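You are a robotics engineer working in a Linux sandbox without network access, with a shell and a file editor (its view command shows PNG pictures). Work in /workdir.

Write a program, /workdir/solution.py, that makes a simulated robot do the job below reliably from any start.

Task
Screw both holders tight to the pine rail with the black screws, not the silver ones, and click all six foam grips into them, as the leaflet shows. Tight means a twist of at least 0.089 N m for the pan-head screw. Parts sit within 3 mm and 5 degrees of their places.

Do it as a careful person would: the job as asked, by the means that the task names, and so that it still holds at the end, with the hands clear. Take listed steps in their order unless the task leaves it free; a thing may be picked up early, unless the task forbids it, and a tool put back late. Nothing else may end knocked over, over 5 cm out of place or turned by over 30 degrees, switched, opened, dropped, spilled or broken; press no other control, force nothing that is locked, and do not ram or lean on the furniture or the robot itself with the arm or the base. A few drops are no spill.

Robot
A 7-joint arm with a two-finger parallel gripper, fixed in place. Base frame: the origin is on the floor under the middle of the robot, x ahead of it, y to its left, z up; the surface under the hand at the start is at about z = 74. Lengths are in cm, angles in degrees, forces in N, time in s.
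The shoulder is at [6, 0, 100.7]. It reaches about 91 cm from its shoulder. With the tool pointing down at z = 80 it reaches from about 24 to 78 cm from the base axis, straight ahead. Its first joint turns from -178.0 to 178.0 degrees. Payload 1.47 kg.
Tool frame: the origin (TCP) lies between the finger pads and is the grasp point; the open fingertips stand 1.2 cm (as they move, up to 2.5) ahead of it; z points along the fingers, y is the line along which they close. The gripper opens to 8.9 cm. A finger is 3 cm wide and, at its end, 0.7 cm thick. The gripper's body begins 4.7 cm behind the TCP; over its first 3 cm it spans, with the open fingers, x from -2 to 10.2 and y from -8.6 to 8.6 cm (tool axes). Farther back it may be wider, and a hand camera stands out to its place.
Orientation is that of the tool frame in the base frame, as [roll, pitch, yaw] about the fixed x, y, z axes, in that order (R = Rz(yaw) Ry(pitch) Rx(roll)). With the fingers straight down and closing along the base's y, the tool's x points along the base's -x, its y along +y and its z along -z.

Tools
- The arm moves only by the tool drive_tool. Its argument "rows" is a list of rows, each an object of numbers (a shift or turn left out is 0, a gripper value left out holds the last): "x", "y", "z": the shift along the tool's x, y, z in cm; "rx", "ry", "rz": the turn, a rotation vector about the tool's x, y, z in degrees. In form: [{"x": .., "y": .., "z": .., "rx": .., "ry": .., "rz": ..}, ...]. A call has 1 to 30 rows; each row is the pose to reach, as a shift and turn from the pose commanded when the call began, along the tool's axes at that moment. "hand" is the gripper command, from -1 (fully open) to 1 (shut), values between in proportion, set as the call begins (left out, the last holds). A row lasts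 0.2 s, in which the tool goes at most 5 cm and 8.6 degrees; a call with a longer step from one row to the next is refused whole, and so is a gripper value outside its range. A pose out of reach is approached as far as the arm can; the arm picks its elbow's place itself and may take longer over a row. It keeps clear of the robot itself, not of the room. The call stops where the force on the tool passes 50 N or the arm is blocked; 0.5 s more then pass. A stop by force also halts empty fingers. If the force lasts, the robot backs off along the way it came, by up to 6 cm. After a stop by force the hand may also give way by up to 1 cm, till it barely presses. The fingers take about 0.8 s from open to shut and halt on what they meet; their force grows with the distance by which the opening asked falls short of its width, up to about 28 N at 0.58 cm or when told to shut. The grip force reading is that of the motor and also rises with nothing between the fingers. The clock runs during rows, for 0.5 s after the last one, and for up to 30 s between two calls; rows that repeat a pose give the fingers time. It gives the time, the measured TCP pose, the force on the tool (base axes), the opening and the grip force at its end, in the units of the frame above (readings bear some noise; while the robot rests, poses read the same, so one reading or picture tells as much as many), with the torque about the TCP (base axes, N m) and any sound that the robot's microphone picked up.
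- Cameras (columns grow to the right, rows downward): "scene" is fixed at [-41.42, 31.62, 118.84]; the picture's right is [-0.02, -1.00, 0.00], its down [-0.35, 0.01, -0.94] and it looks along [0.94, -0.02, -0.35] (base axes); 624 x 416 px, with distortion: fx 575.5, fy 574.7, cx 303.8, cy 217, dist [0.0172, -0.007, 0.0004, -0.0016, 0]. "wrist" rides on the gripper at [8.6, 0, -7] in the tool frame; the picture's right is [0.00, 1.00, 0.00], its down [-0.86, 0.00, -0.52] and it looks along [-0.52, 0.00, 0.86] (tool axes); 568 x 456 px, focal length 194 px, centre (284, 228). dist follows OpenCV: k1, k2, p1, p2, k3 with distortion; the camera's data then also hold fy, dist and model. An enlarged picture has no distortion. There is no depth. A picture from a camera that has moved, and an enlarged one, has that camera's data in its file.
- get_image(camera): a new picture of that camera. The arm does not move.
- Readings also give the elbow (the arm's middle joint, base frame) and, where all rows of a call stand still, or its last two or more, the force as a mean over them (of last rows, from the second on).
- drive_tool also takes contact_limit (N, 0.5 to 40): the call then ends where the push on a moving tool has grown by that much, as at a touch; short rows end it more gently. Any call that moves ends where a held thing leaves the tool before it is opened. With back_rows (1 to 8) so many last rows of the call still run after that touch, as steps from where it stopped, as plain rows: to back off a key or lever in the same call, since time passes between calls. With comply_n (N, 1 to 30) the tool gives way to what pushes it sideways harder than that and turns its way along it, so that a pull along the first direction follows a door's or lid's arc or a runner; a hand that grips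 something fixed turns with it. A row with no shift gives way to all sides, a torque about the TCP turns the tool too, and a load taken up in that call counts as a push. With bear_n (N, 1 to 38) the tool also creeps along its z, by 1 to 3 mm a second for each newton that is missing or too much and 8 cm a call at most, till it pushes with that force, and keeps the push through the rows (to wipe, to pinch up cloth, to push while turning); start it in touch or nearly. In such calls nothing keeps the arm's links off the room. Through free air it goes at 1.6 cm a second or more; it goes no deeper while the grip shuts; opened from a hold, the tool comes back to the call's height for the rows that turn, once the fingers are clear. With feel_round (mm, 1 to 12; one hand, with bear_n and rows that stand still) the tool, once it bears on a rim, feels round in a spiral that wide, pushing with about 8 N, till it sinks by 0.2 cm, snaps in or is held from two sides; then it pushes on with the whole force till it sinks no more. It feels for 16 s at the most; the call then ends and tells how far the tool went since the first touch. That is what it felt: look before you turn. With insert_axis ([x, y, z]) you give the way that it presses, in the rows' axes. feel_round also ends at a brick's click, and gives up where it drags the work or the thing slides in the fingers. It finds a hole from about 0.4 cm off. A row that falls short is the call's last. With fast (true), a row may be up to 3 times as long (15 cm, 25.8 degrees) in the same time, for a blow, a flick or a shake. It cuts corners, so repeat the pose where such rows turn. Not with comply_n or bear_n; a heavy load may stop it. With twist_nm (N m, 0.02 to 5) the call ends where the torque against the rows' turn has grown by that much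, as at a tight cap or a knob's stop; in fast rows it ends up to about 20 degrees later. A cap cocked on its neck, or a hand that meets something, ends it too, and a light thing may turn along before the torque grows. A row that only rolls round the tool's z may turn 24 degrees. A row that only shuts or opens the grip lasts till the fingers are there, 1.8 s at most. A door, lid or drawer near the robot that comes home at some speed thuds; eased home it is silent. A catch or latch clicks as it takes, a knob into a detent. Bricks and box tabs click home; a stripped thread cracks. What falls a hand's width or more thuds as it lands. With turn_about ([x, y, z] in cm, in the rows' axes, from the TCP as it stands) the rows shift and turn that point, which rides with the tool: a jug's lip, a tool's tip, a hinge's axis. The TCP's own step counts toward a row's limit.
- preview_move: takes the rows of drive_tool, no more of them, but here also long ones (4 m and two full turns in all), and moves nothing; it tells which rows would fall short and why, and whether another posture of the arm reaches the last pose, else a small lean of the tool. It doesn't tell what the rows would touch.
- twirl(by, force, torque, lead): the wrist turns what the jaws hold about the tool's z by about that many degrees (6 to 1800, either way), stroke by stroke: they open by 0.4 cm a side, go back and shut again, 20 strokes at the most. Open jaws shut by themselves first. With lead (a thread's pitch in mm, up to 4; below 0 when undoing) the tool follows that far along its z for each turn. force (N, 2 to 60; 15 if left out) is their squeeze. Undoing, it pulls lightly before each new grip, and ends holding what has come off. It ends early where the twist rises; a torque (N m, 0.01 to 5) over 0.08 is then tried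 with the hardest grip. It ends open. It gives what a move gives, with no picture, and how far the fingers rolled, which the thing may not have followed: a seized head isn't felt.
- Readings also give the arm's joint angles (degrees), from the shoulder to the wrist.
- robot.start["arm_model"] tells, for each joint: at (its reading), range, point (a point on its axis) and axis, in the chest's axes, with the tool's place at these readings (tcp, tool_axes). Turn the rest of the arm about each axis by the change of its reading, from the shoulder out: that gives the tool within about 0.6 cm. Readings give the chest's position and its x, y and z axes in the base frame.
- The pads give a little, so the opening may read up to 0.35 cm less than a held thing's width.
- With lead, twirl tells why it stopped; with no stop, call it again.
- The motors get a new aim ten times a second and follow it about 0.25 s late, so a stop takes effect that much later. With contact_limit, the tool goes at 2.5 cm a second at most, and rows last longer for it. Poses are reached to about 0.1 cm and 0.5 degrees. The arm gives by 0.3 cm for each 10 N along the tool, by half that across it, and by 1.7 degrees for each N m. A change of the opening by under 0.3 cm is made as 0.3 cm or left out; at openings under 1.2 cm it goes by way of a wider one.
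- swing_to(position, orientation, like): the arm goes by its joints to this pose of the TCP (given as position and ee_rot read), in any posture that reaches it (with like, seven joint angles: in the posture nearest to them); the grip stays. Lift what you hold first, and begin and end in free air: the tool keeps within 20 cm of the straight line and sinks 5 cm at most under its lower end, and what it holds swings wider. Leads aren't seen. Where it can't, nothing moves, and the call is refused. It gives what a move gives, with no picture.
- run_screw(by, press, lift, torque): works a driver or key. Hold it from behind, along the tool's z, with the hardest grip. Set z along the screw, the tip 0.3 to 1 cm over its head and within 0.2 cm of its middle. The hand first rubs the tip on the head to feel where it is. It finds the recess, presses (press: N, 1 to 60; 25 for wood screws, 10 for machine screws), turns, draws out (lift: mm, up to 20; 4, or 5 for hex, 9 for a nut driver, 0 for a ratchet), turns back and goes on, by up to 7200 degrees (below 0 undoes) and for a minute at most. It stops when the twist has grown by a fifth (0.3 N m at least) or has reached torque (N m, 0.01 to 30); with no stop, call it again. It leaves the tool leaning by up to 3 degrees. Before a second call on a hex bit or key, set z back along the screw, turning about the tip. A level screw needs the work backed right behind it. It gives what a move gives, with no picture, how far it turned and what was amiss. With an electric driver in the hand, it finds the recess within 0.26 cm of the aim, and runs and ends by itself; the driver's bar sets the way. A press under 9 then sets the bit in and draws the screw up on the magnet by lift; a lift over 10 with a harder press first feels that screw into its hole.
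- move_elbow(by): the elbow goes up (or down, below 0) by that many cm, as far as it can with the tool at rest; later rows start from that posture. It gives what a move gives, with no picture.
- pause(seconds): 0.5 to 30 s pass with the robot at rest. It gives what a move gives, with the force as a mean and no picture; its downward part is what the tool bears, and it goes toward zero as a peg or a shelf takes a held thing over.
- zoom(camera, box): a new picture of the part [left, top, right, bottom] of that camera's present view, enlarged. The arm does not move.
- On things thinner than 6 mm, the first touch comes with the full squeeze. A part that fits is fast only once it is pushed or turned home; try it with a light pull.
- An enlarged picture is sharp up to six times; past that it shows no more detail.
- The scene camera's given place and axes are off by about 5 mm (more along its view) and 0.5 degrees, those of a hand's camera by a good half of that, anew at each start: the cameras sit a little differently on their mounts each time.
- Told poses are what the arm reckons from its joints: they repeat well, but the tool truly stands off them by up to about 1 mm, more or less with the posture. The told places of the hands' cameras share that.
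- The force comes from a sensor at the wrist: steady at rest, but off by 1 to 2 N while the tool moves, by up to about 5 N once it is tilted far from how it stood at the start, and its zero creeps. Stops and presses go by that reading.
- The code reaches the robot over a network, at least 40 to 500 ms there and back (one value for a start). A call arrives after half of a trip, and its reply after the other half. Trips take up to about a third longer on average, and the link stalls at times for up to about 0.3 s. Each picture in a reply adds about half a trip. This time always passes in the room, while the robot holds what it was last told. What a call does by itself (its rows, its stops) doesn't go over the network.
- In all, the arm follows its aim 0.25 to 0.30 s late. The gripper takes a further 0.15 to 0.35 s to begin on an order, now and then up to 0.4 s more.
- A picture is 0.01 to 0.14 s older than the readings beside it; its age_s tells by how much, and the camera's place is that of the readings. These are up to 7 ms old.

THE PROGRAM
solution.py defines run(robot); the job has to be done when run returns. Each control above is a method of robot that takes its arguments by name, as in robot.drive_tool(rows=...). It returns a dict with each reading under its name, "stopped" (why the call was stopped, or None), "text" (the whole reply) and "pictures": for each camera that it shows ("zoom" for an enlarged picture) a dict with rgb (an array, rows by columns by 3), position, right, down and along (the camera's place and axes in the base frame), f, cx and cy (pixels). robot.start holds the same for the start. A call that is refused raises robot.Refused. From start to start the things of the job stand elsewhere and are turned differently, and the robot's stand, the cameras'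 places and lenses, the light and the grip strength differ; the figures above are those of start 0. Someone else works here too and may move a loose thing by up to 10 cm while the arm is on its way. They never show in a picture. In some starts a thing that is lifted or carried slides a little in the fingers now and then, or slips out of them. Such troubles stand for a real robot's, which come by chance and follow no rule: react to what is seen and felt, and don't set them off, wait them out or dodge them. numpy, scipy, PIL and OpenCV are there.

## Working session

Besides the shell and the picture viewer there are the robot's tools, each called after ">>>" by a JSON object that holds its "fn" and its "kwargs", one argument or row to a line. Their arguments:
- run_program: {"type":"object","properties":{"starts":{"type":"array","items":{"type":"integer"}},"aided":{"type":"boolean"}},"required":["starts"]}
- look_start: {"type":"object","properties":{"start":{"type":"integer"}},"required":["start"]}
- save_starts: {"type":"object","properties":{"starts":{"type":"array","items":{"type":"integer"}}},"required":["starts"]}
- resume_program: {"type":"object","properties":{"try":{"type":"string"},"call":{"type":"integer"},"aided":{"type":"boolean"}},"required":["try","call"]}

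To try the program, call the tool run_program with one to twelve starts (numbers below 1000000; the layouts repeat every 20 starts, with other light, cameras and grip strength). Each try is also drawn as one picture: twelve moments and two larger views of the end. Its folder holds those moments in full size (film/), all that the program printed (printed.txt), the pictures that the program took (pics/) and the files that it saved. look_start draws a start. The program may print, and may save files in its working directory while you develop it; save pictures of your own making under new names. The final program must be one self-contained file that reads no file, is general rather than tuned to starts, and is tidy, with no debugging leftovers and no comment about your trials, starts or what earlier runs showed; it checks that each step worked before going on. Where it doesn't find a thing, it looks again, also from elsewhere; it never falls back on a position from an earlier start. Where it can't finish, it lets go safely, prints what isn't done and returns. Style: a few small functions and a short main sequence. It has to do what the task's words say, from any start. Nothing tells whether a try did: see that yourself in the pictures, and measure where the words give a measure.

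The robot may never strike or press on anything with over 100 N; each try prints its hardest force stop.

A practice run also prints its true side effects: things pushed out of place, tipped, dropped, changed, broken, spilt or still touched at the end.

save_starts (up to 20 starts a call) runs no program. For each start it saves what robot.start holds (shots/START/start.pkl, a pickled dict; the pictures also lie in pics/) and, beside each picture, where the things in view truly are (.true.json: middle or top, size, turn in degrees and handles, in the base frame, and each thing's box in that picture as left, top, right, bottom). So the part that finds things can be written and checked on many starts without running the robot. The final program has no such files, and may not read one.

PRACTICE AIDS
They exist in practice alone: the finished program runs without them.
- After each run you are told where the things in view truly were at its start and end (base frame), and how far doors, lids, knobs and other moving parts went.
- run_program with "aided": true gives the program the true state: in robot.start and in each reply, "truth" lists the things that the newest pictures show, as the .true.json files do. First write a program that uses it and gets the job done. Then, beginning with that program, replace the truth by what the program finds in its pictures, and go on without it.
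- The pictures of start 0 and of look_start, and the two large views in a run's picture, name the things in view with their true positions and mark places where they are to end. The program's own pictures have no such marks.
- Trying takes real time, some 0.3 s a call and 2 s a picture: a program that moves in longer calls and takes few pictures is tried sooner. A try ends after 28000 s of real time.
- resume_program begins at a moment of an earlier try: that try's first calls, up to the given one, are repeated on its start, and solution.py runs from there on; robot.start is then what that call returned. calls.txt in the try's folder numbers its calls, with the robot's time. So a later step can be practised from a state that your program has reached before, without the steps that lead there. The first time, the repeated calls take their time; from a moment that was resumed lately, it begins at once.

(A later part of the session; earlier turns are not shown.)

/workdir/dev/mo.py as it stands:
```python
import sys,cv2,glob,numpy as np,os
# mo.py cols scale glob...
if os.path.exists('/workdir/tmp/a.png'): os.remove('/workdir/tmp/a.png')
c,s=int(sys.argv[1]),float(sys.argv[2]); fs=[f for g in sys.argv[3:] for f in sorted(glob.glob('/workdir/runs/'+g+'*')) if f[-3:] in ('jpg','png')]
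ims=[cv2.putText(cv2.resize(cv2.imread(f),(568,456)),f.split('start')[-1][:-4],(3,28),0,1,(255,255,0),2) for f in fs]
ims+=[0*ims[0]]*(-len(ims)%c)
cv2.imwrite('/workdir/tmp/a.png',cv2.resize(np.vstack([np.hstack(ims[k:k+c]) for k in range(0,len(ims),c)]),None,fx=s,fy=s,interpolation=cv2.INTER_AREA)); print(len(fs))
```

```bash
cd /workdir; sed -n '/^261 /,/^272 /p' runs/062_start29/trace.txt | cut -c1-130; grep -h "home 0" runs/062*/log.txt runs/055*/log.txt -B1 | grep -A1 "holder 1" | grep home | tr -d '[]' | awk '{r=sqrt($3*$3+$4*$4); if (r>0.13) print $3,$4,$5}' | tr '\n' ';'; grep -n "fell short" -B3 runs/062_start29/log.txt | head -8 | cut -c1-150; tail -3 runs/062_start29/trace.txt; python3 dev/mo.py 3 0.6 062_start29/fit0262 062_start29/fit0263 062_start29/fit0326
```

```text
261 drive 373.5 n2 h c6 p[39.25, 36.79, 82.31] F[0.3, 0.2, -0.1] w0.87 f28.1 
264 drive 376.0 n8 h c p[44.65, 42.06, 82.08] F[0.2, 0.5, 0.0] w0.87 f27.7 
265 drive 376.9 n2 h c p[44.64, 42.03, 81.79] F[0.3, 0.2, 0.3] w0.87 f28.1 
266 drive 377.9 n2 h c2.5 p[44.65, 42.0, 81.31] F[0.0, 0.4, 0.0] w0.87 f27.6 
267 drive 380.3 n9 h c2.5 p[44.87, 41.79, 80.8] F[0.2, 0.4, 0.0] w0.0 f22.6 stopped in row 9: the force on the tool changed by
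268 drive 382.5 n8 h c p[39.25, 36.84, 84.38] F[0.4, 0.2, 0.0] w0.0 f22.7 
269 drive 384.1 n5 h1.0 c p[39.27, 36.86, 84.36] F[0.4, 0.2, -0.2] w0.0 f22.3 
270 drive 387.6 n15 h c p[54.65, 6.56, 106.41] F[0.0, 0.7, 0.0] w0.0 f22.4 
273 drive 389.9 n7 h c p[41.83, 17.94, 106.36] F[0.0, 0.3, 0.0] w0.0 f23.0 
274 drive 390.8 n2 h c p[42.01, 17.79, 106.35] F[0.4, 0.4, 0.2] w0.0 f22.9 
277 drive 393.0 n7 h c p[30.12, 28.99, 106.37] F[0.2, 0.2, 0.0] w0.0 f22.7 
278 drive 394.0 n2 h c p[30.27, 28.97, 106.4] F[0.1, 0.3, 0.0] w0.0 f22.6 
279 swing 395.2 n0 h c p[30.27, 28.99, 106.42] F[0.2, 0.4, 0.1] w0.0 f22.5 
280 pause 396.2 n0 h c p[30.27, 29.0, 106.42] F[0.1, 0.5, 0.1] w0.0 f22.1 
282 drive 398.3 n7 h c p[18.55, 41.73, 106.23] F[0.0, 0.2, 0.0] w0.0 f23.1 
283 drive 399.3 n2 h c p[18.56, 41.72, 106.45] F[0.1, 0.5, -0.3] w0.0 f22.7 
284 swing 400.3 n0 h c p[18.56, 41.73, 106.39] F[0.1, 0.4, 0.1] w0.0 f22.9 
285 pause 401.3 n0 h c p[18.57, 41.72, 106.4] F[0.4, 0.5, 0.2] w0.0 f22.7 
287 drive 403.6 n8 h c p[5.93, 56.43, 106.39] F[0.3, 0.4, 0.0] w0.0 f22.9 
288 drive 404.6 n2 h c p[5.87, 56.23, 106.38] F[0.1, 0.5, 0.2] w0.0 f23.1 
289 swing 405.5 n0 h c p[5.8, 56.27, 106.38] F[0.1, 0.2, 0.2] w0.0 f23.0 
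290 pause 406.6 n0 h c p[5.81, 56.27, 106.37] F[0.3, 0.3, 0.1] w0.0 f22.6 
292 drive 409.1 n8 h c p[20.81, 68.25, 104.46] F[-0.1, 0.3, 0.2] w0.0 f22.3 
294 drive 411.4 n7 h c p[35.19, 59.8, 106.42] F[0.0, 0.4, 0.0] w0.0 f23.1 
296 drive 413.7 n8 h c p[47.73, 46.78, 106.4] F[-0.1, 0.3, 0.2] w0.0 f23.1 
298 drive 415.8 n7 h c p[59.94, 34.8, 106.43] F[-0.2, 0.3, 0.2] w0.0 f22.3 
299 swing 416.9 n0 h c p[59.92, 34.87, 106.45] F[-0.2, 0.8, -0.1] w0.0 f22.8 
300 pause 418.0 n0 h c p[59.94, 34.84, 106.41] F[-0.2, 0.4, 0.0] w0.0 f22.6 
303 drive 420.4 n7 h c p[72.65, 22.87, 106.32] F[0.3, 0.4, 0.0] w0.0 f22.4 
304 drive 421.5 n2 h c p[72.58, 22.96, 106.42] F[0.2, 0.2, -0.1] w0.0 f23.0 
307 drive 428.6 n14 h c p[45.59, 29.86, 85.01] F[0.2, 0.6, 0.1] w0.0 f22.5 
309 drive 430.9 n8 h c p[40.25, 10.55, 85.01] F[-0.1, 0.6, 0.0] w0.0 f22.8 
310 drive 431.9 n2 h c p[40.42, 10.54, 85.01] F[0.0, 0.4, 0.0] w0.0 f23.1 
311 swing 433.1 n0 h c p[40.42, 10.52, 85.07] F[0.2, 0.4, 0.0] w0.0 f22.5 
312 pause 434.2 n0 h c p[40.43, 10.52, 85.08] F[0.2, 0.5, 0.2] w0.0 f22.9 
314 drive 436.9 n5 h0.458 c p[40.42, 10.51, 84.97] F[0.3, 0.3, 0.1] w2.41 f0.0 
315 drive 440.8 n16 h c p[47.85, 19.19, 81.04] F[-0.3, 0.7, 0.1] w2.41 f0.0 
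316 drive 441.8 n2 h c p[47.87, 19.1, 78.08] F[-0.2, 0.9, 0.1] w2.41 f0.0 
318 drive 442.7 n1 h c p[47.87, 19.09, 77.76] F[-0.4, 0.8, 0.2] w2.41 f0.1 
319 drive 443.7 n2 h c2.5 p[47.88, 19.14, 76.99] F[-0.3, 0.9, 0.1] w2.41 f0.2 
320 drive 446.0 n9 h c2.5 p[47.9, 19.07, 76.5] F[0.0, 1.0, 0.8] w2.41 f0.1 stopped in row 9: the force on the tool changed by
321 drive 448.2 n5 h1.0 c p[47.79, 19.1, 76.49] F[-0.2, 1.0, 0.1] w0.87 f28.2 
322 drive 449.4 n3 h c p[47.8, 19.08, 78.46] F[0.0, 0.8, 0.1] w0.87 f27.7 
323 drive 453.6 n18 h c p[39.35, 36.75, 82.38] F[0.0, 0.3, 0.1] w0.87 f28.4 
324 drive 454.6 n2 h c6 p[39.34, 36.76, 82.28] F[0.3, 0.0, 0.2] w0.87 f28.0 
327 drive 457.1 n8 h c p[44.8, 42.02, 82.26] F[0.0, 0.3, 0.1] w0.87 f28.2 
328 drive 458.1 n2 h c p[44.67, 41.93, 81.91] F[0.0, 0.4, 0.1] w0.87 f28.0 
329 drive 459.3 n2 h c2.5 p[44.7, 42.0, 81.6] F[0.1, 0.4, 0.2] w0.87 f28.0 stopped in row 2: the force on the tool changed by
330 drive 460.1 n1 h c p[44.83, 41.95, 81.88] F[0.3, 0.3, 0.2] w0.87 f27.6 
331 drive 461.0 n2 h c p[44.64, 41.96, 81.86] F[0.2, 0.2, 0.3] w0.87 f27.5 
332 drive 462.0 n2 h c2.5 p[44.68, 42.01, 81.55] F[0.3, 0.4, 0.3] w0.87 f28.1 
333 drive 463.2 n10 h c2.5 p[44.67, 42.01, 81.53] F[-0.1, -0.1, 0.8] w0.87 f27.8 stopped in row 3: the force on the tool changed b
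334 drive 463.9 n1 h c p[44.78, 41.99, 81.84] F[0.1, 0.2, 0.0] w0.87 f27.7 
335 drive 464.9 n2 h c p[44.77, 42.0, 81.83] F[0.1, 0.2, -0.1] w0.87 f28.0 
336 drive 465.7 n1 h c2.5 p[44.72, 41.83, 81.53] F[0.1, 0.2, 0.1] w0.87 f27.5 
337 drive 467.0 n10 h c2.5 p[44.72, 41.83, 81.52] F[0.0, 0.1, 0.6] w0.87 f27.9 stopped in row 4: the force on the tool changed by
338 drive 467.8 n1 h c p[44.74, 41.87, 81.88] F[0.2, 0.3, 0.2] w0.87 f27.9 
339 drive 468.8 n2 h c p[44.85, 41.98, 81.79] F[-0.4, -0.9, 0.7] w0.87 f28.0 
340 drive 469.8 n1 h c2.5 p[44.87, 41.99, 81.8] F[0.1, 0.2, 0.1] w0.87 f27.6 stopped in row 1: the force on the tool changed by
341 drive 470.6 n1 h c p[44.76, 42.16, 81.91] F[0.0, 0.3, -0.1] w0.87 f27.6 
342 drive 471.6 n2 h c p[44.65, 41.83, 81.81] F[0.1, 0.4, 0.0] w0.87 f28.3 
343 drive 472.3 n1 h c2.5 p[44.64, 42.0, 81.51] F[-0.3, 0.1, 0.0] w0.87 f28.0 
344 drive 473.5 n10 h c2.5 p[44.64, 41.99, 81.51] F[0.0, -0.1, 0.6] w0.87 f27.5 stopped in row 3: the force on the tool changed by
345 drive 474.3 n1 h c p[44.68, 41.98, 81.84] F[-0.1, 0.1, 0.0] w0.87 f27.6 
346 drive 475.3 n2 h c p[44.88, 41.89, 81.83] F[-0.6, -0.5, 0.3] w0.87 f27.8 
347 drive 476.1 n1 h c2.5 p[44.8, 41.86, 81.54] F[-1.4, -1.3, 1.7] w0.87 f28.0 
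348 drive 477.3 n10 h c2.5 p[44.79, 41.84, 81.51] F[-0.3, -0.2, 0.4] w0.87 f27.8 stopped in row 3: the force on the tool changed b
349 drive 478.0 n1 h c p[44.9, 41.91, 81.82] F[-0.7, -0.6, -0.4] w0.87 f28.1 
350 drive 479.0 n2 h c p[44.79, 42.17, 81.96] F[0.5, 0.0, 0.1] w0.87 f28.2 
351 drive 480.0 n2 h c2.5 p[44.68, 42.11, 81.49] F[0.1, 0.2, 1.6] w0.87 f28.0 
352 drive 481.1 n10 h c2.5 p[44.68, 42.09, 81.49] F[0.2, -0.2, 0.6] w0.87 f28.0 stopped in row 3: the force on the tool changed by
353 drive 481.9 n1 h c p[44.67, 42.19, 81.82] F[0.1, 0.3, 0.2] w0.87 f27.6 
354 drive 482.8 n2 h c p[44.71, 41.83, 81.93] F[0.3, 0.5, 0.1] w0.87 f27.6 
355 drive 483.8 n2 h c2.5 p[44.67, 41.8, 81.51] F[0.6, -0.2, 2.3] w0.87 f28.0 
356 drive 485.0 n10 h c2.5 p[44.62, 41.79, 81.49] F[0.2, -0.1, 0.9] w0.87 f27.4 stopped in row 3: the force on the tool changed by
357 drive 485.8 n1 h c p[44.72, 41.83, 81.83] F[-0.9, -0.6, -0.3] w0.87 f28.2 
358 drive 486.7 n2 h c p[44.77, 41.96, 81.88] F[-2.5, -1.9, 1.0] w0.87 f27.9 
359 drive 487.7 n2 h c2.5 p[44.9, 42.21, 81.55] F[-2.5, 0.7, 0.8] w0.87 f28.2 
360 drive 489.2 n11 h c2.5 p[44.92, 42.2, 81.52] F[-1.5, 1.3, 0.6] w0.87 f27.6 stopped in row 5: the force on the tool changed by
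361 drive 490.0 n1 h c p[45.06, 41.93, 81.82] F[-1.6, 0.7, 0.4] w0.87 f27.8 
362 drive 491.0 n2 h c p[44.59, 41.99, 81.83] F[0.3, 0.2, -0.1] w0.87 f27.8 
363 drive 491.7 n1 h c2.5 p[44.57, 42.03, 81.57] F[0.0, 0.1, 0.0] w0.87 f27.8 
364 drive 493.1 n11 h c2.5 p[44.58, 42.01, 81.5] F[0.2, -0.2, 0.5] w0.87 f27.6 stopped in row 4: the force on the tool changed by
365 drive 493.9 n1 h c p[44.58, 42.11, 81.81] F[0.4, 0.3, -0.1] w0.87 f28.2 
366 drive 494.9 n2 h c p[44.84, 41.83, 81.9] F[0.1, 0.3, 0.0] w0.87 f27.8 
367 drive 495.9 n2 h c2.5 p[44.87, 41.72, 81.49] F[0.0, -0.2, 1.3] w0.87 f28.1 
368 drive 497.2 n10 h c2.5 p[44.85, 41.71, 81.49] F[0.2, 0.1, 0.3] w0.87 f28.0 stopped in row 4: the force on the tool changed by
369 drive 497.9 n1 h c p[44.78, 41.85, 81.84] F[0.3, 0.2, -0.1] w0.87 f27.8 
370 drive 498.9 n2 h c p[44.82, 42.17, 81.88] F[-0.2, 0.6, 0.1] w0.87 f27.5 
371 drive 499.9 n2 h c2.5 p[44.8, 42.22, 81.51] F[-0.5, 0.6, 0.4] w0.87 f27.5 
372 drive 501.2 n10 h c2.5 p[44.79, 42.22, 81.5] F[-0.2, 0.4, 0.7] w0.87 f28.0 stopped in row 3: the force on the tool changed by
373 drive 501.9 n1 h c p[44.81, 42.09, 81.82] F[-0.8, 1.2, 0.0] w0.87 f28.1 
374 drive 502.9 n2 h c p[44.64, 41.87, 81.92] F[0.5, 0.2, 0.1] w0.87 f27.8 
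375 drive 503.9 n2 h c2.5 p[44.58, 41.89, 81.48] F[0.3, -0.2, 1.2] w0.87 f27.9 
376 drive 505.1 n10 h c2.5 p[44.57, 41.89, 81.48] F[0.2, -0.2, 0.7] w0.87 f27.7 stopped in row 3: the force on the tool changed by
377 drive 505.9 n1 h c p[44.57, 41.89, 81.91] F[0.0, 0.2, 0.1] w0.87 f28.3 
378 drive 506.8 n2 h c p[44.94, 41.87, 81.84] F[0.1, 0.3, 0.0] w0.87 f28.2 
379 drive 507.9 n1 h c2.5 p[45.02, 41.93, 81.73] F[0.4, 0.4, 0.5] w0.87 f28.0 stopped in row 1: the force on the tool changed by
380 drive 508.7 n1 h c p[44.87, 41.85, 81.8] F[0.1, 0.2, 0.1] w0.87 f27.7 
381 drive 509.7 n2 h c p[44.63, 42.17, 81.93] F[0.1, 0.3, 0.1] w0.87 f27.7 
382 drive 510.6 n2 h c2.5 p[44.65, 42.19, 81.88] F[0.4, 0.3, 0.7] w0.87 f27.6 stopped in row 2: the force on the tool changed by
383 drive 511.4 n1 h c p[44.64, 42.2, 81.89] F[0.1, 0.3, 0.5] w0.87 f28.0 
384 drive 512.4 n2 h c p[44.71, 41.7, 81.83] F[0.1, 0.2, 0.4] w0.87 f27.9 
385 drive 513.4 n1 h c2.5 p[44.74, 41.73, 81.82] F[0.1, 0.4, 0.5] w0.87 f27.8 stopped in row 1: the force on the tool changed by
386 drive 514.2 n1 h c p[44.74, 41.73, 81.82] F[0.0, 0.5, 0.4] w0.87 f28.3 
387 drive 516.1 n7 h c p[39.24, 36.73, 84.29] F[0.1, 0.4, 0.1] w0.87 f28.3 
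388 drive 517.7 n5 h1.0 c p[39.25, 36.74, 84.28] F[0.1, 0.5, 0.0] w0.87 f28.1 
389 drive 522.0 n18 h c p[34.21, 33.82, 79.48] F[-0.2, 0.9, 0.1] w0.87 f28.3 
390 drive 524.0 n7 h c2.0 p[34.13, 33.74, 76.97] F[-0.2, 0.7, 0.1] w0.87 f27.9 
391 drive 525.1 n8 h c2.0 p[34.14, 33.74, 76.87] F[-0.3, 0.8, 0.5] w0.87 f27.8 stopped in row 3: the force on the tool changed by
392 drive 527.1 n5 h0.571 c p[34.14, 33.74, 76.87] F[-0.1, 1.0, 0.0] w1.88 f0.0 
393 drive 528.3 n3 h c p[34.11, 33.7, 79.52] F[-0.1, 1.2, 0.1] w1.88 f0.0 
394 drive 533.1 n21 h c p[54.59, 6.58, 106.36] F[-0.3, 0.3, 0.0] w1.88 f0.1 
397 drive 535.3 n7 h c p[41.85, 17.91, 106.38] F[0.0, 0.3, 0.1] w1.88 f0.1 
400 drive 537.5 n7 h c p[30.24, 28.93, 106.47] F[0.1, 0.2, 0.3] w1.88 f0.1 
401 swing 538.8 n0 h c p[30.29, 28.97, 106.38] F[0.0, 0.2, 0.2] w1.88 f0.0 
402 pause 539.8 n0 h c p[30.27, 28.97, 106.4] F[0.1, 0.4, 0.3] w1.88 f0.1 
404 drive 541.9 n7 h c p[18.52, 41.74, 106.39] F[0.2, 0.2, 0.0] w1.88 f0.1 
405 swing 542.9 n0 h c p[18.61, 41.8, 106.43] F[0.2, 0.3, 0.1] w1.88 f0.0 
406 pause 544.0 n0 h c p[18.61, 41.79, 106.43] F[0.1, 0.4, 0.3] w1.88 f0.0 
408 drive 546.2 n8 h c p[5.88, 56.36, 106.38] F[-0.1, 0.3, -0.1] w1.88 f0.0 
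409 swing 547.2 n0 h c p[5.86, 56.27, 106.38] F[-0.2, 0.1, 0.1] w1.88 f0.0 
410 pause 548.2 n0 h c p[5.87, 56.27, 106.38] F[0.2, 0.4, 0.2] w1.88 f0.1 
412 drive 550.6 n8 h c p[20.73, 68.23, 104.42] F[0.2, 0.4, 0.0] w1.88 f0.2 
414 drive 552.7 n7 h c p[35.19, 59.94, 106.49] F[0.0, 0.5, 0.3] w1.88 f0.0 
415 drive 553.7 n2 h c p[35.21, 59.84, 106.37] F[0.1, 0.5, 0.3] w1.88 f0.1 
417 drive 556.0 n8 h c p[47.86, 46.81, 106.38] F[0.2, 0.2, 0.2] w1.88 f0.0 
418 drive 556.9 n2 h c p[47.74, 46.85, 106.39] F[0.3, 0.5, 0.1] w1.88 f0.1 
420 drive 559.0 n7 h c p[59.88, 34.78, 106.43] F[0.1, 0.0, 0.2] w1.88 f0.0 
421 swing 560.2 n0 h c p[59.98, 34.81, 106.39] F[0.0, 0.4, 0.2] w1.88 f0.0 
422 pause 561.3 n0 h c p[59.96, 34.82, 106.37] F[-0.2, 0.4, 0.2] w1.88 f0.1 
425 drive 563.6 n7 h c p[72.62, 22.93, 106.41] F[0.0, 0.2, 0.1] w1.88 f0.1 
428 drive 571.9 n20 h c p[23.47, 33.71, 84.93] F[0.1, 0.5, 0.1] w1.88 f0.0 
429 drive 572.9 n2 h c p[23.41, 33.82, 85.04] F[0.0, 0.5, 0.1] w1.88 f0.0 
430 swing 573.9 n0 h c p[23.44, 33.74, 84.96] F[0.0, 0.3, 0.0] w1.88 f0.0 
431 pause 575.0 n0 h c p[23.46, 33.73, 84.96] F[-0.1, 0.5, 0.1] w1.88 f0.2 
433 drive 577.3 n8 h c p[38.18, 20.21, 85.14] F[0.3, 0.3, 0.1] w1.88 f0.0 
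434 drive 578.3 n2 h c p[38.14, 20.2, 84.99] F[0.1, 0.5, -0.1] w1.88 f0.0 
435 swing 579.5 n0 h c p[38.18, 20.28, 85.04] F[-0.2, 0.6, -0.2] w1.88 f0.1 
436 pause 580.5 n0 h c p[38.18, 20.29, 85.04] F[0.1, 0.4, 0.1] w1.88 f0.0 
438 drive 582.6 n5 h0.458 c p[38.18, 20.29, 85.04] F[0.0, 0.6, 0.1] w2.35 f0.0 
439 drive 587.8 n23 h c p[34.03, 33.65, 80.98] F[-0.3, 0.8, 0.0] w2.35 f0.1 
440 drive 588.8 n2 h c p[34.07, 33.58, 78.15] F[-0.3, 0.9, 0.1] w2.35 f0.1 
442 drive 589.6 n1 h c p[34.04, 33.79, 77.85] F[-0.1, 0.9, 0.1] w2.35 f0.1 
443 drive 590.8 n3 h c2.5 p[34.11, 33.67, 76.92] F[-0.4, 0.9, 0.1] w2.35 f0.1 
444 drive 593.1 n7 h c2.5 p[34.09, 33.66, 76.51] F[-0.3, 1.0, 0.7] w2.35 f0.1 stopped in row 7: the force on the tool changed by
445 drive 595.3 n5 h1.0 c p[34.09, 33.66, 76.51] F[-0.4, 1.1, 0.2] w0.87 f27.0 
446 drive 596.5 n3 h c p[34.03, 33.65, 78.55] F[-0.2, 1.0, 0.3] w0.87 f27.8 
447 drive 597.5 n2 h c p[34.05, 33.66, 80.93] F[-0.1, 1.0, 0.1] w0.87 f27.6 
448 drive 602.0 n20 h c p[39.36, 36.67, 82.17] F[0.4, 0.4, 0.2] w0.87 f28.0 
451 drive 604.5 n8 h c p[44.83, 42.13, 82.1] F[0.3, 0.2, -0.1] w0.87 f27.3 
452 drive 605.5 n2 h c p[44.67, 42.02, 81.76] F[0.0, 0.3, 0.4] w0.87 f28.0 
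453 drive 606.5 n2 h c2.5 p[44.66, 42.0, 81.65] F[0.2, 0.3, 0.2] w0.87 f27.3 stopped in row 2: the force on the tool changed by
454 drive 607.3 n1 h c p[44.78, 41.96, 81.76] F[0.1, 0.1, 0.1] w0.87 f27.9 
455 drive 608.3 n2 h c p[44.68, 42.13, 81.72] F[0.2, 0.2, 0.0] w0.87 f28.0 
456 drive 609.3 n2 h c2.5 p[44.67, 42.14, 81.7] F[0.0, 0.1, 0.2] w0.87 f27.5 stopped in row 2: the force on the tool changed by
457 drive 610.1 n1 h c p[44.65, 42.01, 81.73] F[0.0, 0.4, -0.1] w0.87 f28.0 
458 drive 611.1 n2 h c p[44.73, 42.03, 81.73] F[0.3, 0.3, 0.0] w0.87 f27.8 
459 drive 612.2 n2 h c2.5 p[44.76, 42.02, 81.66] F[0.0, 0.3, 0.1] w0.87 f27.8 stopped in row 2: the force on the tool changed by
460 drive 613.0 n1 h c p[44.75, 41.9, 81.75] F[0.0, 0.4, 0.1] w0.87 f28.9 
461 drive 613.9 n2 h c p[44.78, 42.11, 81.74] F[0.2, 0.0, 0.1] w0.87 f28.4 
462 drive 615.0 n2 h c2.5 p[44.8, 42.12, 81.72] F[0.0, 0.2, 0.3] w0.87 f27.8 stopped in row 2: the force on the tool changed by
463 drive 615.8 n1 h c p[44.79, 42.11, 81.7] F[0.0, 0.2, -0.1] w0.87 f27.3 
464 drive 616.7 n2 h c p[44.63, 41.99, 81.75] F[0.1, 0.2, 0.2] w0.87 f28.3 
465 drive 617.9 n2 h c2.5 p[44.7, 42.02, 81.63] F[0.1, 0.1, 0.6] w0.87 f28.1 stopped in row 2: the force on the tool changed by
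466 drive 618.7 n1 h c p[44.56, 41.99, 81.71] F[0.1, 0.4, -0.1] w0.87 f27.9 
467 drive 619.6 n2 h c p[44.83, 41.96, 81.69] F[0.0, 0.2, 0.1] w0.87 f27.8 
468 drive 620.7 n1 h c2.5 p[44.85, 42.03, 81.63] F[0.0, 0.1, 0.5] w0.87 f28.0 stopped in row 1: the force on the tool changed by
469 drive 621.5 n1 h c p[44.85, 41.88, 81.74] F[0.0, 0.1, 0.3] w0.87 f27.7 
470 drive 622.5 n2 h c p[44.71, 42.15, 81.75] F[0.1, 0.1, 0.1] w0.87 f27.6 
471 drive 623.5 n2 h c2.5 p[44.75, 42.22, 81.67] F[-0.1, 0.4, 0.0] w0.87 f27.6 stopped in row 2: the force on the tool changed by
472 drive 624.2 n1 h c p[44.65, 42.18, 81.68] F[0.0, 0.2, 0.1] w0.87 f28.1 
473 drive 625.2 n2 h c p[44.67, 41.89, 81.83] F[0.0, 0.2, 0.2] w0.87 f28.1 
474 drive 626.2 n2 h c2.5 p[44.67, 41.85, 81.76] F[-0.1, 0.0, 0.5] w0.87 f27.7 stopped in row 2: the force on the tool changed by
475 drive 627.0 n1 h c p[44.66, 41.9, 81.77] F[0.1, 0.1, 0.2] w0.87 f28.7 
476 drive 628.0 n2 h c p[44.85, 42.07, 81.64] F[0.1, 0.1, 0.2] w0.87 f27.8 
477 drive 629.0 n1 h c2.5 p[44.89, 42.07, 81.63] F[0.0, 0.2, 0.2] w0.87 f27.5 stopped in row 1: the force on the tool changed by
< truncated 55 characters >, 0.1] w0.87 f27.7 
479 drive 630.7 n2 h c p[44.53, 42.07, 81.76] F[0.0, 0.1, 0.3] w0.87 f28.4 
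480 drive 631.8 n2 h c2.5 p[44.55, 42.08, 81.76] F[0.2, 0.2, 0.3] w0.87 f27.6 stopped in row 2: the force on the tool changed by
481 drive 632.5 n1 h c p[44.55, 42.06, 81.75] F[0.3, 0.1, 0.1] w0.87 f27.9 
482 drive 633.5 n2 h c p[44.85, 41.9, 81.68] F[0.2, 0.2, 0.2] w0.87 f28.3 
483 drive 634.6 n1 h c2.5 p[44.83, 41.99, 81.62] F[-0.1, 0.4, 0.4] w0.87 f28.3 stopped in row 1: the force on the tool changed by
484 drive 635.4 n1 h c p[44.74, 41.83, 81.76] F[-0.1, 0.5, 0.3] w0.87 f27.7 
485 drive 636.5 n2 h c p[44.86, 42.17, 81.7] F[-0.1, -0.1, 0.1] w0.87 f27.5 
486 drive 637.5 n1 h c2.5 p[44.85, 42.2, 81.71] F[0.0, 0.3, 0.1] w0.87 f28.0 stopped in row 1: the force on the tool changed by
487 drive 638.2 n1 h c p[44.82, 42.14, 81.7] F[0.1, 0.1, 0.1] w0.87 f27.4 
488 drive 639.2 n2 h c p[44.57, 41.94, 81.73] F[0.1, 0.2, 0.5] w0.87 f28.3 
489 drive 640.4 n2 h c2.5 p[44.68, 41.99, 81.63] F[0.3, 0.3, 0.5] w0.87 f27.7 stopped in row 2: the force on the tool changed by
490 drive 641.2 n1 h c p[44.43, 41.95, 81.74] F[0.4, 0.3, 0.4] w0.87 f28.3 
491 drive 642.3 n3 h c p[44.97, 41.92, 81.75] F[-0.3, 0.1, 0.4] w0.87 f28.2 
492 drive 643.4 n2 h c2.5 p[44.99, 41.92, 81.75] F[-0.1, -0.2, 0.7] w0.87 f27.7 stopped in row 2: the force on the tool changed by
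493 drive 644.1 n1 h c p[44.85, 41.97, 81.75] F[0.0, 0.2, 0.4] w0.87 f27.9 
494 drive 645.1 n2 h c p[44.65, 42.23, 81.65] F[0.3, 0.0, 0.4] w0.87 f27.3 
495 drive 646.1 n1 h c2.5 p[44.69, 42.22, 81.63] F[0.0, -0.2, 0.4] w0.87 f27.9 stopped in row 1: the force on the tool changed by
496 drive 646.9 n1 h c p[44.56, 42.17, 81.75] F[0.0, 0.4, 0.0] w0.87 f27.9 
497 drive 647.9 n2 h c p[44.68, 41.8, 81.76] F[0.0, 0.3, 0.2] w0.87 f28.3 
498 drive 649.0 n2 h c2.5 p[44.7, 41.82, 81.76] F[0.0, 0.2, 0.3] w0.87 f27.7 stopped in row 2: the force on the tool changed by
499 drive 649.7 n1 h c p[44.72, 41.79, 81.74] F[0.1, -0.1, 0.2] w0.87 f28.2 
500 drive 651.7 n7 h c p[39.42, 36.68, 84.14] F[0.0, 0.1, 0.0] w0.87 f27.7 
501 drive 653.3 n5 h1.0 c p[39.43, 36.7, 84.12] F[0.0, 0.2, 0.0] w0.87 f27.9 
502 drive 657.8 n19 h c p[34.2, 33.63, 79.49] F[-0.3, 1.0, 0.3] w0.87 f28.7 
503 drive 659.7 n7 h c2.0 p[34.22, 33.65, 76.87] F[-0.2, 0.9, 0.2] w0.87 f28.0 
504 drive 662.0 n7 h c2.0 p[34.22, 33.67, 76.51] F[-0.3, 0.7, 0.5] w0.87 f27.4 stopped in row 7: the force on the tool changed by
505 drive 664.0 n5 h0.571 c p[34.23, 33.68, 76.53] F[-0.2, 0.8, 0.8] w1.88 f0.0 
506 drive 665.1 n3 h c p[34.21, 33.65, 79.09] F[-0.3, 0.7, 0.0] w1.88 f0.0 
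507 drive 669.9 n21 h c p[54.69, 6.62, 106.46] F[-0.1, 0.4, 0.0] w1.88 f0.1 
508 swing 671.0 n0 h c p[54.65, 6.61, 106.43] F[0.0, 0.2, 0.2] w1.88 f0.0 
509 pause 672.1 n0 h c p[54.64, 6.61, 106.45] F[0.1, 0.3, 0.2] w1.88 f0.1 
512 drive 674.3 n7 h c p[41.91, 17.94, 106.39] F[0.1, 0.4, 0.1] w1.88 f0.0 
513 drive 675.3 n2 h c p[41.89, 17.84, 106.39] F[0.2, 0.3, 0.4] w1.88 f0.0 
516 drive 677.5 n7 h c p[30.23, 28.96, 106.42] F[0.5, 0.1, 0.2] w1.88 f0.0 
517 swing 678.7 n0 h c p[30.22, 28.98, 106.38] F[-0.1, 0.4, 0.1] w1.88 f0.1 
518 pause 679.8 n0 h c p[30.2, 28.99, 106.42] F[0.1, 0.3, 0.2] w1.88 f0.0 
520 drive 681.8 n7 h c p[18.61, 41.74, 106.41] F[0.1, 0.2, 0.1] w1.88 f0.0 
522 drive 684.1 n8 h c p[5.89, 56.38, 106.27] F[-0.1, 0.1, 0.1] w1.88 f0.0 
523 drive 685.1 n2 h c p[5.89, 56.28, 106.49] F[0.0, 0.2, 0.2] w1.88 f0.1 
524 swing 686.2 n0 h c p[5.82, 56.28, 106.41] F[0.2, 0.2, 0.2] w1.88 f0.0 
525 pause 687.3 n0 h c p[5.84, 56.29, 106.4] F[0.0, 0.3, 0.4] w1.88 f0.1 
527 drive 689.6 n8 h c p[20.74, 68.19, 104.38] F[-0.1, 0.3, 0.2] w1.88 f0.1 
529 drive 691.7 n7 h c p[35.32, 59.92, 106.41] F[0.3, 0.2, 0.3] w1.88 f0.0 
530 drive 692.7 n2 h c p[35.18, 59.84, 106.46] F[0.0, 0.3, -0.2] w1.88 f0.1 
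532 drive 695.0 n8 h c p[47.77, 46.74, 106.36] F[-0.1, 0.6, 0.1] w1.88 f0.0 
533 swing 696.0 n0 h c p[47.76, 46.84, 106.42] F[-0.1, 0.3, 0.0] w1.88 f0.2 
534 pause 697.1 n0 h c p[47.76, 46.84, 106.38] F[0.0, 0.1, -0.3] w1.88 f0.0 
536 drive 699.4 n7 h c p[59.97, 34.77, 106.42] F[0.0, 0.2, 0.0] w1.88 f0.0 
539 drive 701.7 n7 h c p[72.62, 22.95, 106.35] F[-0.2, 0.4, 0.1] w1.88 f0.0 
542 drive 709.8 n20 h c p[23.41, 34.02, 85.13] F[-0.2, 0.0, 0.1] w1.88 f0.0 
543 drive 710.8 n2 h c p[23.39, 33.93, 85.03] F[0.2, 0.2, 0.2] w1.88 f0.0 
544 swing 711.7 n0 h c p[23.39, 33.94, 85.02] F[-0.1, 0.5, 0.2] w1.88 f0.0 
545 pause 712.8 n0 h c p[23.39, 33.93, 85.03] F[0.0, 0.2, 0.1] w1.88 f0.1 
547 drive 715.1 n8 h c p[38.27, 20.35, 84.92] F[-0.1, 0.4, 0.0] w1.88 f0.1 
548 drive 716.1 n2 h c p[38.16, 20.44, 85.02] F[0.0, 0.4, 0.1] w1.88 f0.0 
549 swing 717.3 n0 h c p[38.17, 20.46, 84.98] F[-0.2, 0.2, 0.0] w1.88 f0.0 
550 pause 718.3 n0 h c p[38.18, 20.46, 85.0] F[-0.2, 0.2, 0.0] w1.88 f0.1 
552 drive 720.6 n5 h0.458 c p[38.18, 20.46, 85.0] F[-0.1, 0.2, 0.0] w2.41 f0.1 
553 drive 725.8 n23 h c p[34.09, 33.76, 81.01] F[-0.3, 0.7, 0.0] w2.41 f0.1 
554 drive 726.7 n2 h c p[34.05, 33.71, 77.99] F[-0.3, 0.8, -0.1] w2.41 f0.1 
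556 drive 727.6 n1 h c p[34.12, 33.89, 77.89] F[-0.3, 0.7, 0.2] w2.41 f0.1 
557 drive 728.8 n3 h c2.5 p[34.16, 33.75, 76.97] F[-0.3, 0.8, 0.4] w2.41 f0.1 
558 drive 731.2 n9 h c2.5 p[34.1, 33.83, 76.5] F[0.0, 0.5, 0.5] w2.41 f0.1 stopped in row 9: the force on the tool changed by
559 drive 733.6 n5 h1.0 c p[34.1, 33.83, 76.5] F[-0.2, 0.8, 0.2] w0.87 f28.1 
560 drive 734.7 n3 h c p[34.09, 33.81, 78.49] F[-0.2, 0.6, 0.0] w0.87 f28.2 
561 drive 739.4 n20 h c p[39.46, 36.77, 82.22] F[0.1, 0.0, -0.1] w0.87 f27.6 
564 drive 741.8 n8 h c p[44.76, 41.92, 82.17] F[-0.1, 0.1, -0.1] w0.87 f28.2 
565 drive 742.8 n2 h c p[44.75, 41.89, 81.84] F[-0.2, 0.4, -0.1] w0.87 f28.1 
566 drive 744.0 n2 h c2.5 p[44.7, 42.07, 81.68] F[0.0, 0.1, 0.4] w0.87 f27.8 stopped in row 2: the force on the tool changed by
567 drive 744.8 n1 h c p[44.76, 41.92, 81.78] F[0.2, 0.0, -0.3] w0.87 f27.8 
568 drive 745.8 n2 h c p[44.63, 41.99, 81.79] F[0.1, 0.0, 0.0] w0.87 f28.7 
569 drive 746.9 n1 h c2.5 p[44.79, 42.03, 81.65] F[0.2, 0.3, 0.2] w0.87 f27.9 stopped in row 1: the force on the tool changed by
570 drive 747.7 n1 h c p[44.63, 41.96, 81.74] F[0.0, 0.2, 0.0] w0.87 f27.6 
571 drive 748.7 n2 h c p[44.72, 41.86, 81.87] F[-0.1, 0.0, -0.2] w0.87 f28.0 
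572 drive 749.9 n2 h c2.5 p[44.72, 41.94, 81.65] F[0.3, 0.4, 0.2] w0.87 f28.0 stopped in row 2: the force on the tool changed by
573 drive 750.6 n1 h c p[44.72, 41.84, 81.77] F[0.0, 0.1, 0.1] w0.87 f27.7 
574 drive 751.6 n2 h c p[44.86, 42.05, 81.84] F[0.1, 0.3, -0.1] w0.87 f28.6 
575 drive 752.6 n2 h c2.5 p[44.87, 42.05, 81.78] F[0.2, 0.0, 0.1] w0.87 f27.7 stopped in row 2: the force on the tool changed by
576 drive 753.4 n1 h c p[44.82, 42.07, 81.77] F[0.4, 0.2, 0.2] w0.87 f27.5 
577 drive 754.4 n2 h c p[44.61, 41.95, 81.8] F[0.0, 0.1, 0.1] w0.87 f28.3 
578 drive 755.7 n2 h c2.5 p[44.69, 41.98, 81.66] F[0.2, 0.4, 0.6] w0.87 f28.0 stopped in row 2: the force on the tool changed by
579 drive 756.4 n1 h c p[44.48, 41.95, 81.77] F[0.0, 0.1, -0.2] w0.87 f28.3 
580 drive 757.4 n2 h c p[44.9, 41.89, 81.85] F[0.1, 0.2, -0.1] w0.87 f27.9 
581 drive 758.5 n2 h c2.5 p[44.93, 41.89, 81.79] F[0.0, 0.3, 0.2] w0.87 f27.7 stopped in row 2: the force on the tool changed by
582 drive 759.2 n1 h c p[44.81, 41.93, 81.79] F[0.2, 0.2, 0.0] w0.87 f27.8 
583 drive 760.2 n2 h c p[44.67, 42.06, 81.77] F[0.0, 0.1, -0.2] w0.87 f28.2 
584 drive 761.3 n1 h c2.5 p[44.67, 42.1, 81.63] F[0.0, 0.1, 0.1] w0.87 f28.2 stopped in row 1: the force on the tool changed by
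585 drive 762.1 n1 h c p[44.67, 42.12, 81.83] F[0.2, 0.1, 0.0] w0.87 f28.5 
586 drive 763.0 n2 h c p[44.69, 41.79, 81.76] F[0.1, 0.1, 0.1] w0.87 f28.4 
587 drive 764.0 n1 h c2.5 p[44.74, 41.83, 81.76] F[0.0, 0.2, 0.4] w0.87 f28.0 stopped in row 1: the force on the tool changed by
588 drive 764.8 n1 h c p[44.64, 41.87, 81.76] F[0.1, 0.1, 0.2] w0.87 f28.6 
589 drive 765.8 n2 h c p[44.87, 41.96, 81.79] F[-0.2, 0.2, -0.1] w0.87 f27.9 
590 drive 766.8 n1 h c2.5 p[44.88, 41.95, 81.71] F[0.1, 0.1, -0.1] w0.87 f28.1 stopped in row 1: the force on the tool changed by
591 drive 767.6 n1 h c p[44.94, 42.07, 81.85] F[0.1, 0.1, 0.0] w0.87 f27.0 
592 drive 768.6 n2 h c p[44.54, 42.05, 81.85] F[0.2, 0.2, -0.2] w0.87 f28.0 
593 drive 769.6 n2 h c2.5 p[44.57, 42.03, 81.77] F[0.2, 0.0, 0.6] w0.87 f27.9 stopped in row 2: the force on the tool changed by
594 drive 770.4 n1 h c p[44.49, 42.06, 81.75] F[0.2, 0.2, -0.2] w0.87 f27.7 
595 drive 771.4 n2 h c p[44.86, 41.78, 81.84] F[0.1, 0.1, 0.0] w0.87 f27.6 
596 drive 772.5 n2 h c2.5 p[44.86, 41.81, 81.75] F[-0.1, 0.1, 0.7] w0.87 f27.4 stopped in row 2: the force on the tool changed by
597 drive 773.3 n1 h c p[44.76, 41.84, 81.75] F[0.1, 0.2, 0.3] w0.87 f28.3 
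598 drive 774.3 n2 h c p[44.82, 42.12, 81.86] F[0.0, 0.1, 0.0] w0.87 f28.2 
599 drive 775.4 n2 h c2.5 p[44.81, 42.13, 81.61] F[0.0, 0.1, 0.4] w0.87 f27.9 stopped in row 2: the force on the tool changed by
600 drive 776.2 n1 h c p[44.82, 42.14, 81.86] F[0.1, 0.2, -0.2] w0.87 f27.7 
601 drive 777.2 n2 h c p[44.53, 41.9, 81.79] F[0.3, 0.4, 0.0] w0.87 f28.2 
602 drive 778.1 n1 h c2.5 p[44.57, 41.92, 81.75] F[0.2, 0.2, 0.3] w0.87 f28.1 stopped in row 1: the force on the tool changed by
603 drive 778.9 n1 h c p[44.49, 41.83, 81.74] F[0.0, 0.5, 0.1] w0.87 f27.9 
604 drive 779.9 n2 h c p[45.03, 41.97, 81.82] F[0.1, 0.2, 0.1] w0.87 f28.0 
605 drive 781.0 n2 h c2.5 p[45.0, 41.9, 81.74] F[0.0, 0.2, 0.4] w0.87 f28.3 stopped in row 2: the force on the tool changed by
606 drive 781.8 n1 h c p[44.88, 41.95, 81.74] F[0.1, 0.4, 0.0] w0.87 f28.2 
607 drive 782.8 n2 h c p[44.64, 42.11, 81.84] F[0.2, 0.0, 0.1] w0.87 f27.9 
608 drive 784.2 n2 h c2.5 p[44.64, 42.21, 81.62] F[0.1, -0.4, 0.6] w0.87 f27.7 stopped in row 2: the force on the tool changed by
609 drive 784.9 n1 h c p[44.57, 42.13, 81.78] F[-0.2, 0.0, -0.1] w0.87 f28.2 
610 drive 785.9 n2 h c p[44.78, 41.7, 81.78] F[-0.1, 0.4, -0.2] w0.87 f28.3 
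611 drive 787.0 n1 h c2.5 p[44.72, 41.75, 81.74] F[0.1, 0.1, 0.2] w0.87 f27.8 stopped in row 1: the force on the tool changed by
612 drive 787.7 n1 h c p[44.69, 41.75, 81.82] F[0.2, 0.1, -0.1] w0.87 f27.8 
613 drive 789.7 n7 h c p[39.42, 36.65, 84.2] F[0.4, 0.5, 0.0] w0.87 f28.1 
614 drive 791.3 n5 h1.0 c p[39.44, 36.68, 84.19] F[0.4, 0.3, 0.0] w0.87 f27.6 
615 drive 795.8 n19 h c p[34.2, 33.72, 79.46] F[-0.4, 1.0, 0.0] w0.87 f27.8 
616 drive 797.8 n7 h c2.0 p[34.16, 33.58, 76.93] F[-0.3, 0.9, 0.0] w0.87 f27.9 
617 drive 800.2 n8 h c2.0 p[34.19, 33.75, 76.48] F[-0.2, 0.8, 0.5] w0.87 f28.1 stopped in row 8: the force on the tool changed by
618 drive 802.4 n5 h0.571 c p[34.19, 33.75, 76.49] F[-0.1, 0.7, 0.6] w1.88 f0.0 
619 drive 803.5 n3 h c p[34.19, 33.69, 79.08] F[-0.2, 0.5, -0.2] w1.88 f0.0 
620 drive 808.3 n21 h c p[54.54, 6.67, 106.51] F[-0.4, 0.2, -0.1] w1.88 f0.1 
621 drive 809.3 n2 h c p[54.63, 6.65, 106.4] F[0.0, 0.1, 0.0] w1.88 f0.0 
622 swing 810.4 n0 h c p[54.62, 6.67, 106.4] F[-0.3, 0.1, -0.1] w1.88 f0.0 
623 pause 811.5 n0 h c p[54.62, 6.66, 106.4] F[-0.2, 0.2, -0.2] w1.88 f0.1 
626 drive 813.7 n7 h c p[41.81, 17.85, 106.34] F[0.2, -0.1, -0.1] w1.88 f0.0 
629 drive 815.9 n7 h c p[30.32, 28.98, 106.4] F[0.2, 0.3, -0.3] w1.88 f0.0 
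630 swing 817.1 n0 h c p[30.23, 28.99, 106.34] F[0.0, 0.3, 0.0] w1.88 f0.1 
631 pause 818.2 n0 h c p[30.23, 28.98, 106.38] F[-0.3, 0.2, 0.0] w1.88 f0.0 
633 drive 820.3 n7 h c p[18.53, 41.78, 106.41] F[0.2, 0.2, -0.3] w1.88 f0.1 
634 swing 821.2 n0 h c p[18.6, 41.71, 106.38] F[0.0, 0.0, 0.1] w1.88 f0.0 
635 pause 822.3 n0 h c p[18.59, 41.72, 106.39] F[-0.1, 0.0, -0.1] w1.88 f0.0 
637 drive 824.5 n8 h c p[5.89, 56.48, 106.48] F[0.1, -0.1, -0.1] w1.88 f0.0 
638 drive 825.5 n2 h c p[5.86, 56.26, 106.42] F[0.0, 0.2, 0.0] w1.88 f0.1 
639 swing 826.5 n0 h c p[5.85, 56.28, 106.42] F[0.0, 0.2, 0.0] w1.88 f0.0 
640 pause 827.5 n0 h c p[5.86, 56.27, 106.41] F[0.2, 0.1, -0.1] w1.88 f0.1 
642 drive 829.9 n8 h c p[20.67, 68.32, 104.36] F[0.0, 0.2, -0.2] w1.88 f0.0 
643 drive 830.9 n2 h c p[20.72, 68.21, 104.52] F[-0.2, 0.1, -0.1] w1.88 f0.0 
645 drive 833.0 n7 h c p[35.21, 59.87, 106.37] F[-0.2, 0.2, -0.2] w1.88 f0.1 
647 drive 835.2 n8 h c p[47.77, 46.74, 106.47] F[0.0, 0.3, -0.1] w1.88 f0.0 
648 drive 836.2 n2 h c p[47.73, 46.85, 106.37] F[0.0, 0.4, 0.1] w1.88 f0.1 
649 swing 837.3 n0 h c p[47.72, 46.86, 106.35] F[0.1, 0.2, 0.1] w1.88 f0.1 
650 pause 838.3 n0 h c p[47.73, 46.84, 106.33] F[0.0, 0.2, -0.2] w1.88 f0.1 
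652 drive 840.4 n7 h c p[59.98, 34.71, 106.51] F[-0.2, 0.3, -0.2] w1.88 f0.0 
653 drive 841.4 n2 h c p[59.88, 34.86, 106.43] F[-0.2, 0.3, 0.0] w1.88 f0.1 
656 drive 843.8 n7 h c p[72.56, 22.96, 106.31] F[0.2, 0.4, 0.2] w1.88 f0.0 
657 drive 844.9 n2 h c p[72.63, 22.97, 106.4] F[0.0, 0.1, 0.0] w1.88 f0.1 
660 drive 849.3 n20 h c p[70.72, 23.55, 105.49] F[0.2, 0.1, -0.4] w1.88 f0.0 
661 drive 850.5 n3 h c p[70.64, 23.59, 107.62] F[0.1, 0.1, -0.1] w1.88 f0.1 
662 drive 851.3 n15 h c p[69.87, 22.62, 107.54] F[0.2, 0.2, -0.4] w1.88 f0.1 
663 drive 852.4 n3 h c p[69.83, 22.6, 109.61] F[-0.2, 0.2, -0.1] w1.88 f0.0 
664 drive 853.4 n15 h c p[68.92, 21.52, 109.43] F[0.0, 0.1, 0.3] w1.88 f0.2 
665 drive 854.6 n3 h c p[68.89, 21.49, 111.43] F[0.1, 0.1, 0.0] w1.88 f0.0 
666 drive 855.6 n15 h c p[68.04, 20.5, 111.18] F[0.1, 0.2, 0.0] w1.88 f0.1 
667 drive 856.8 n3 h c p[68.01, 20.51, 113.14] F[0.1, 0.4, -0.3] w1.88 f0.0 
668 drive 857.8 n15 h c p[67.21, 19.55, 112.79] F[-0.1, 0.3, -0.1] w1.88 f0.1 
669 drive 858.9 n3 h c p[67.18, 19.55, 114.76] F[0.0, 0.3, 0.0] w1.88 f0.0 
670 drive 859.9 n14 h c p[66.32, 18.59, 114.23] F[-0.1, 0.5, -0.3] w1.88 f0.1 
671 drive 861.1 n3 h c p[66.33, 18.59, 116.23] F[-0.1, 0.2, 0.0] w1.88 f0.2 
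672 drive 862.1 n14 h c p[65.58, 17.71, 115.5] F[0.0, 0.2, 0.2] w1.88 f0.1 
673 drive 863.2 n3 h c p[65.52, 17.71, 117.56] F[0.0, 0.2, -0.1] w1.88 f0.0 
674 drive 864.2 n14 h c p[64.77, 16.8, 116.67] F[0.3, 0.2, 0.0] w1.88 f0.1 
675 drive 866.9 n30 h c p[46.5, 14.5, 132.69] F[0.0, 0.4, -0.1] w1.88 f0.0 
676 drive 868.2 n3 h c p[46.49, 14.48, 134.7] F[-0.1, 0.4, -0.2] w1.88 f0.0 
677 drive 872.0 n15 h c p[36.86, 33.74, 100.0] F[0.0, 0.2, 0.3] w1.88 f0.0 
678 swing 873.0 n0 h c p[36.91, 33.75, 99.98] F[-0.1, 0.1, 0.0] w1.88 f0.0 
679 pause 874.1 n0 h c p[36.91, 33.75, 99.99] F[-0.2, 0.4, -0.1] w1.88 f0.1 
-0.31 -0.1 -0.06;-0.11 0.07 1.38;150-  scores foam grip [0.83 0.82 0.82 0.8  0.8  0.79 0.52]
151-  scores screw [0.92 0.91 0.5  0.48 0.48 0.46]
152-survey 659 leafle -7,10; screwd 35,4; holder ; foam g -41,15 -45,-8 -37,0 -34,14 -38,-8 -28,-10; screw 48,-10 1,-14 14,26;
153:Trouble: the arm fell short.
154:Trouble: the arm fell short.
155:Trouble: the arm fell short.
156:Trouble: the arm fell short.
157:Trouble: the arm fell short.
677 drive 872.0 n15 h c p[36.86, 33.74, 100.0] F[0.0, 0.2, 0.3] w1.88 f0.0 
678 swing 873.0 n0 h c p[36.91, 33.75, 99.98] F[-0.1, 0.1, 0.0] w1.88 f0.0 
679 pause 874.1 n0 h c p[36.91, 33.75, 99.99] F[-0.2, 0.4, -0.1] w1.88 f0.1 
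3
```

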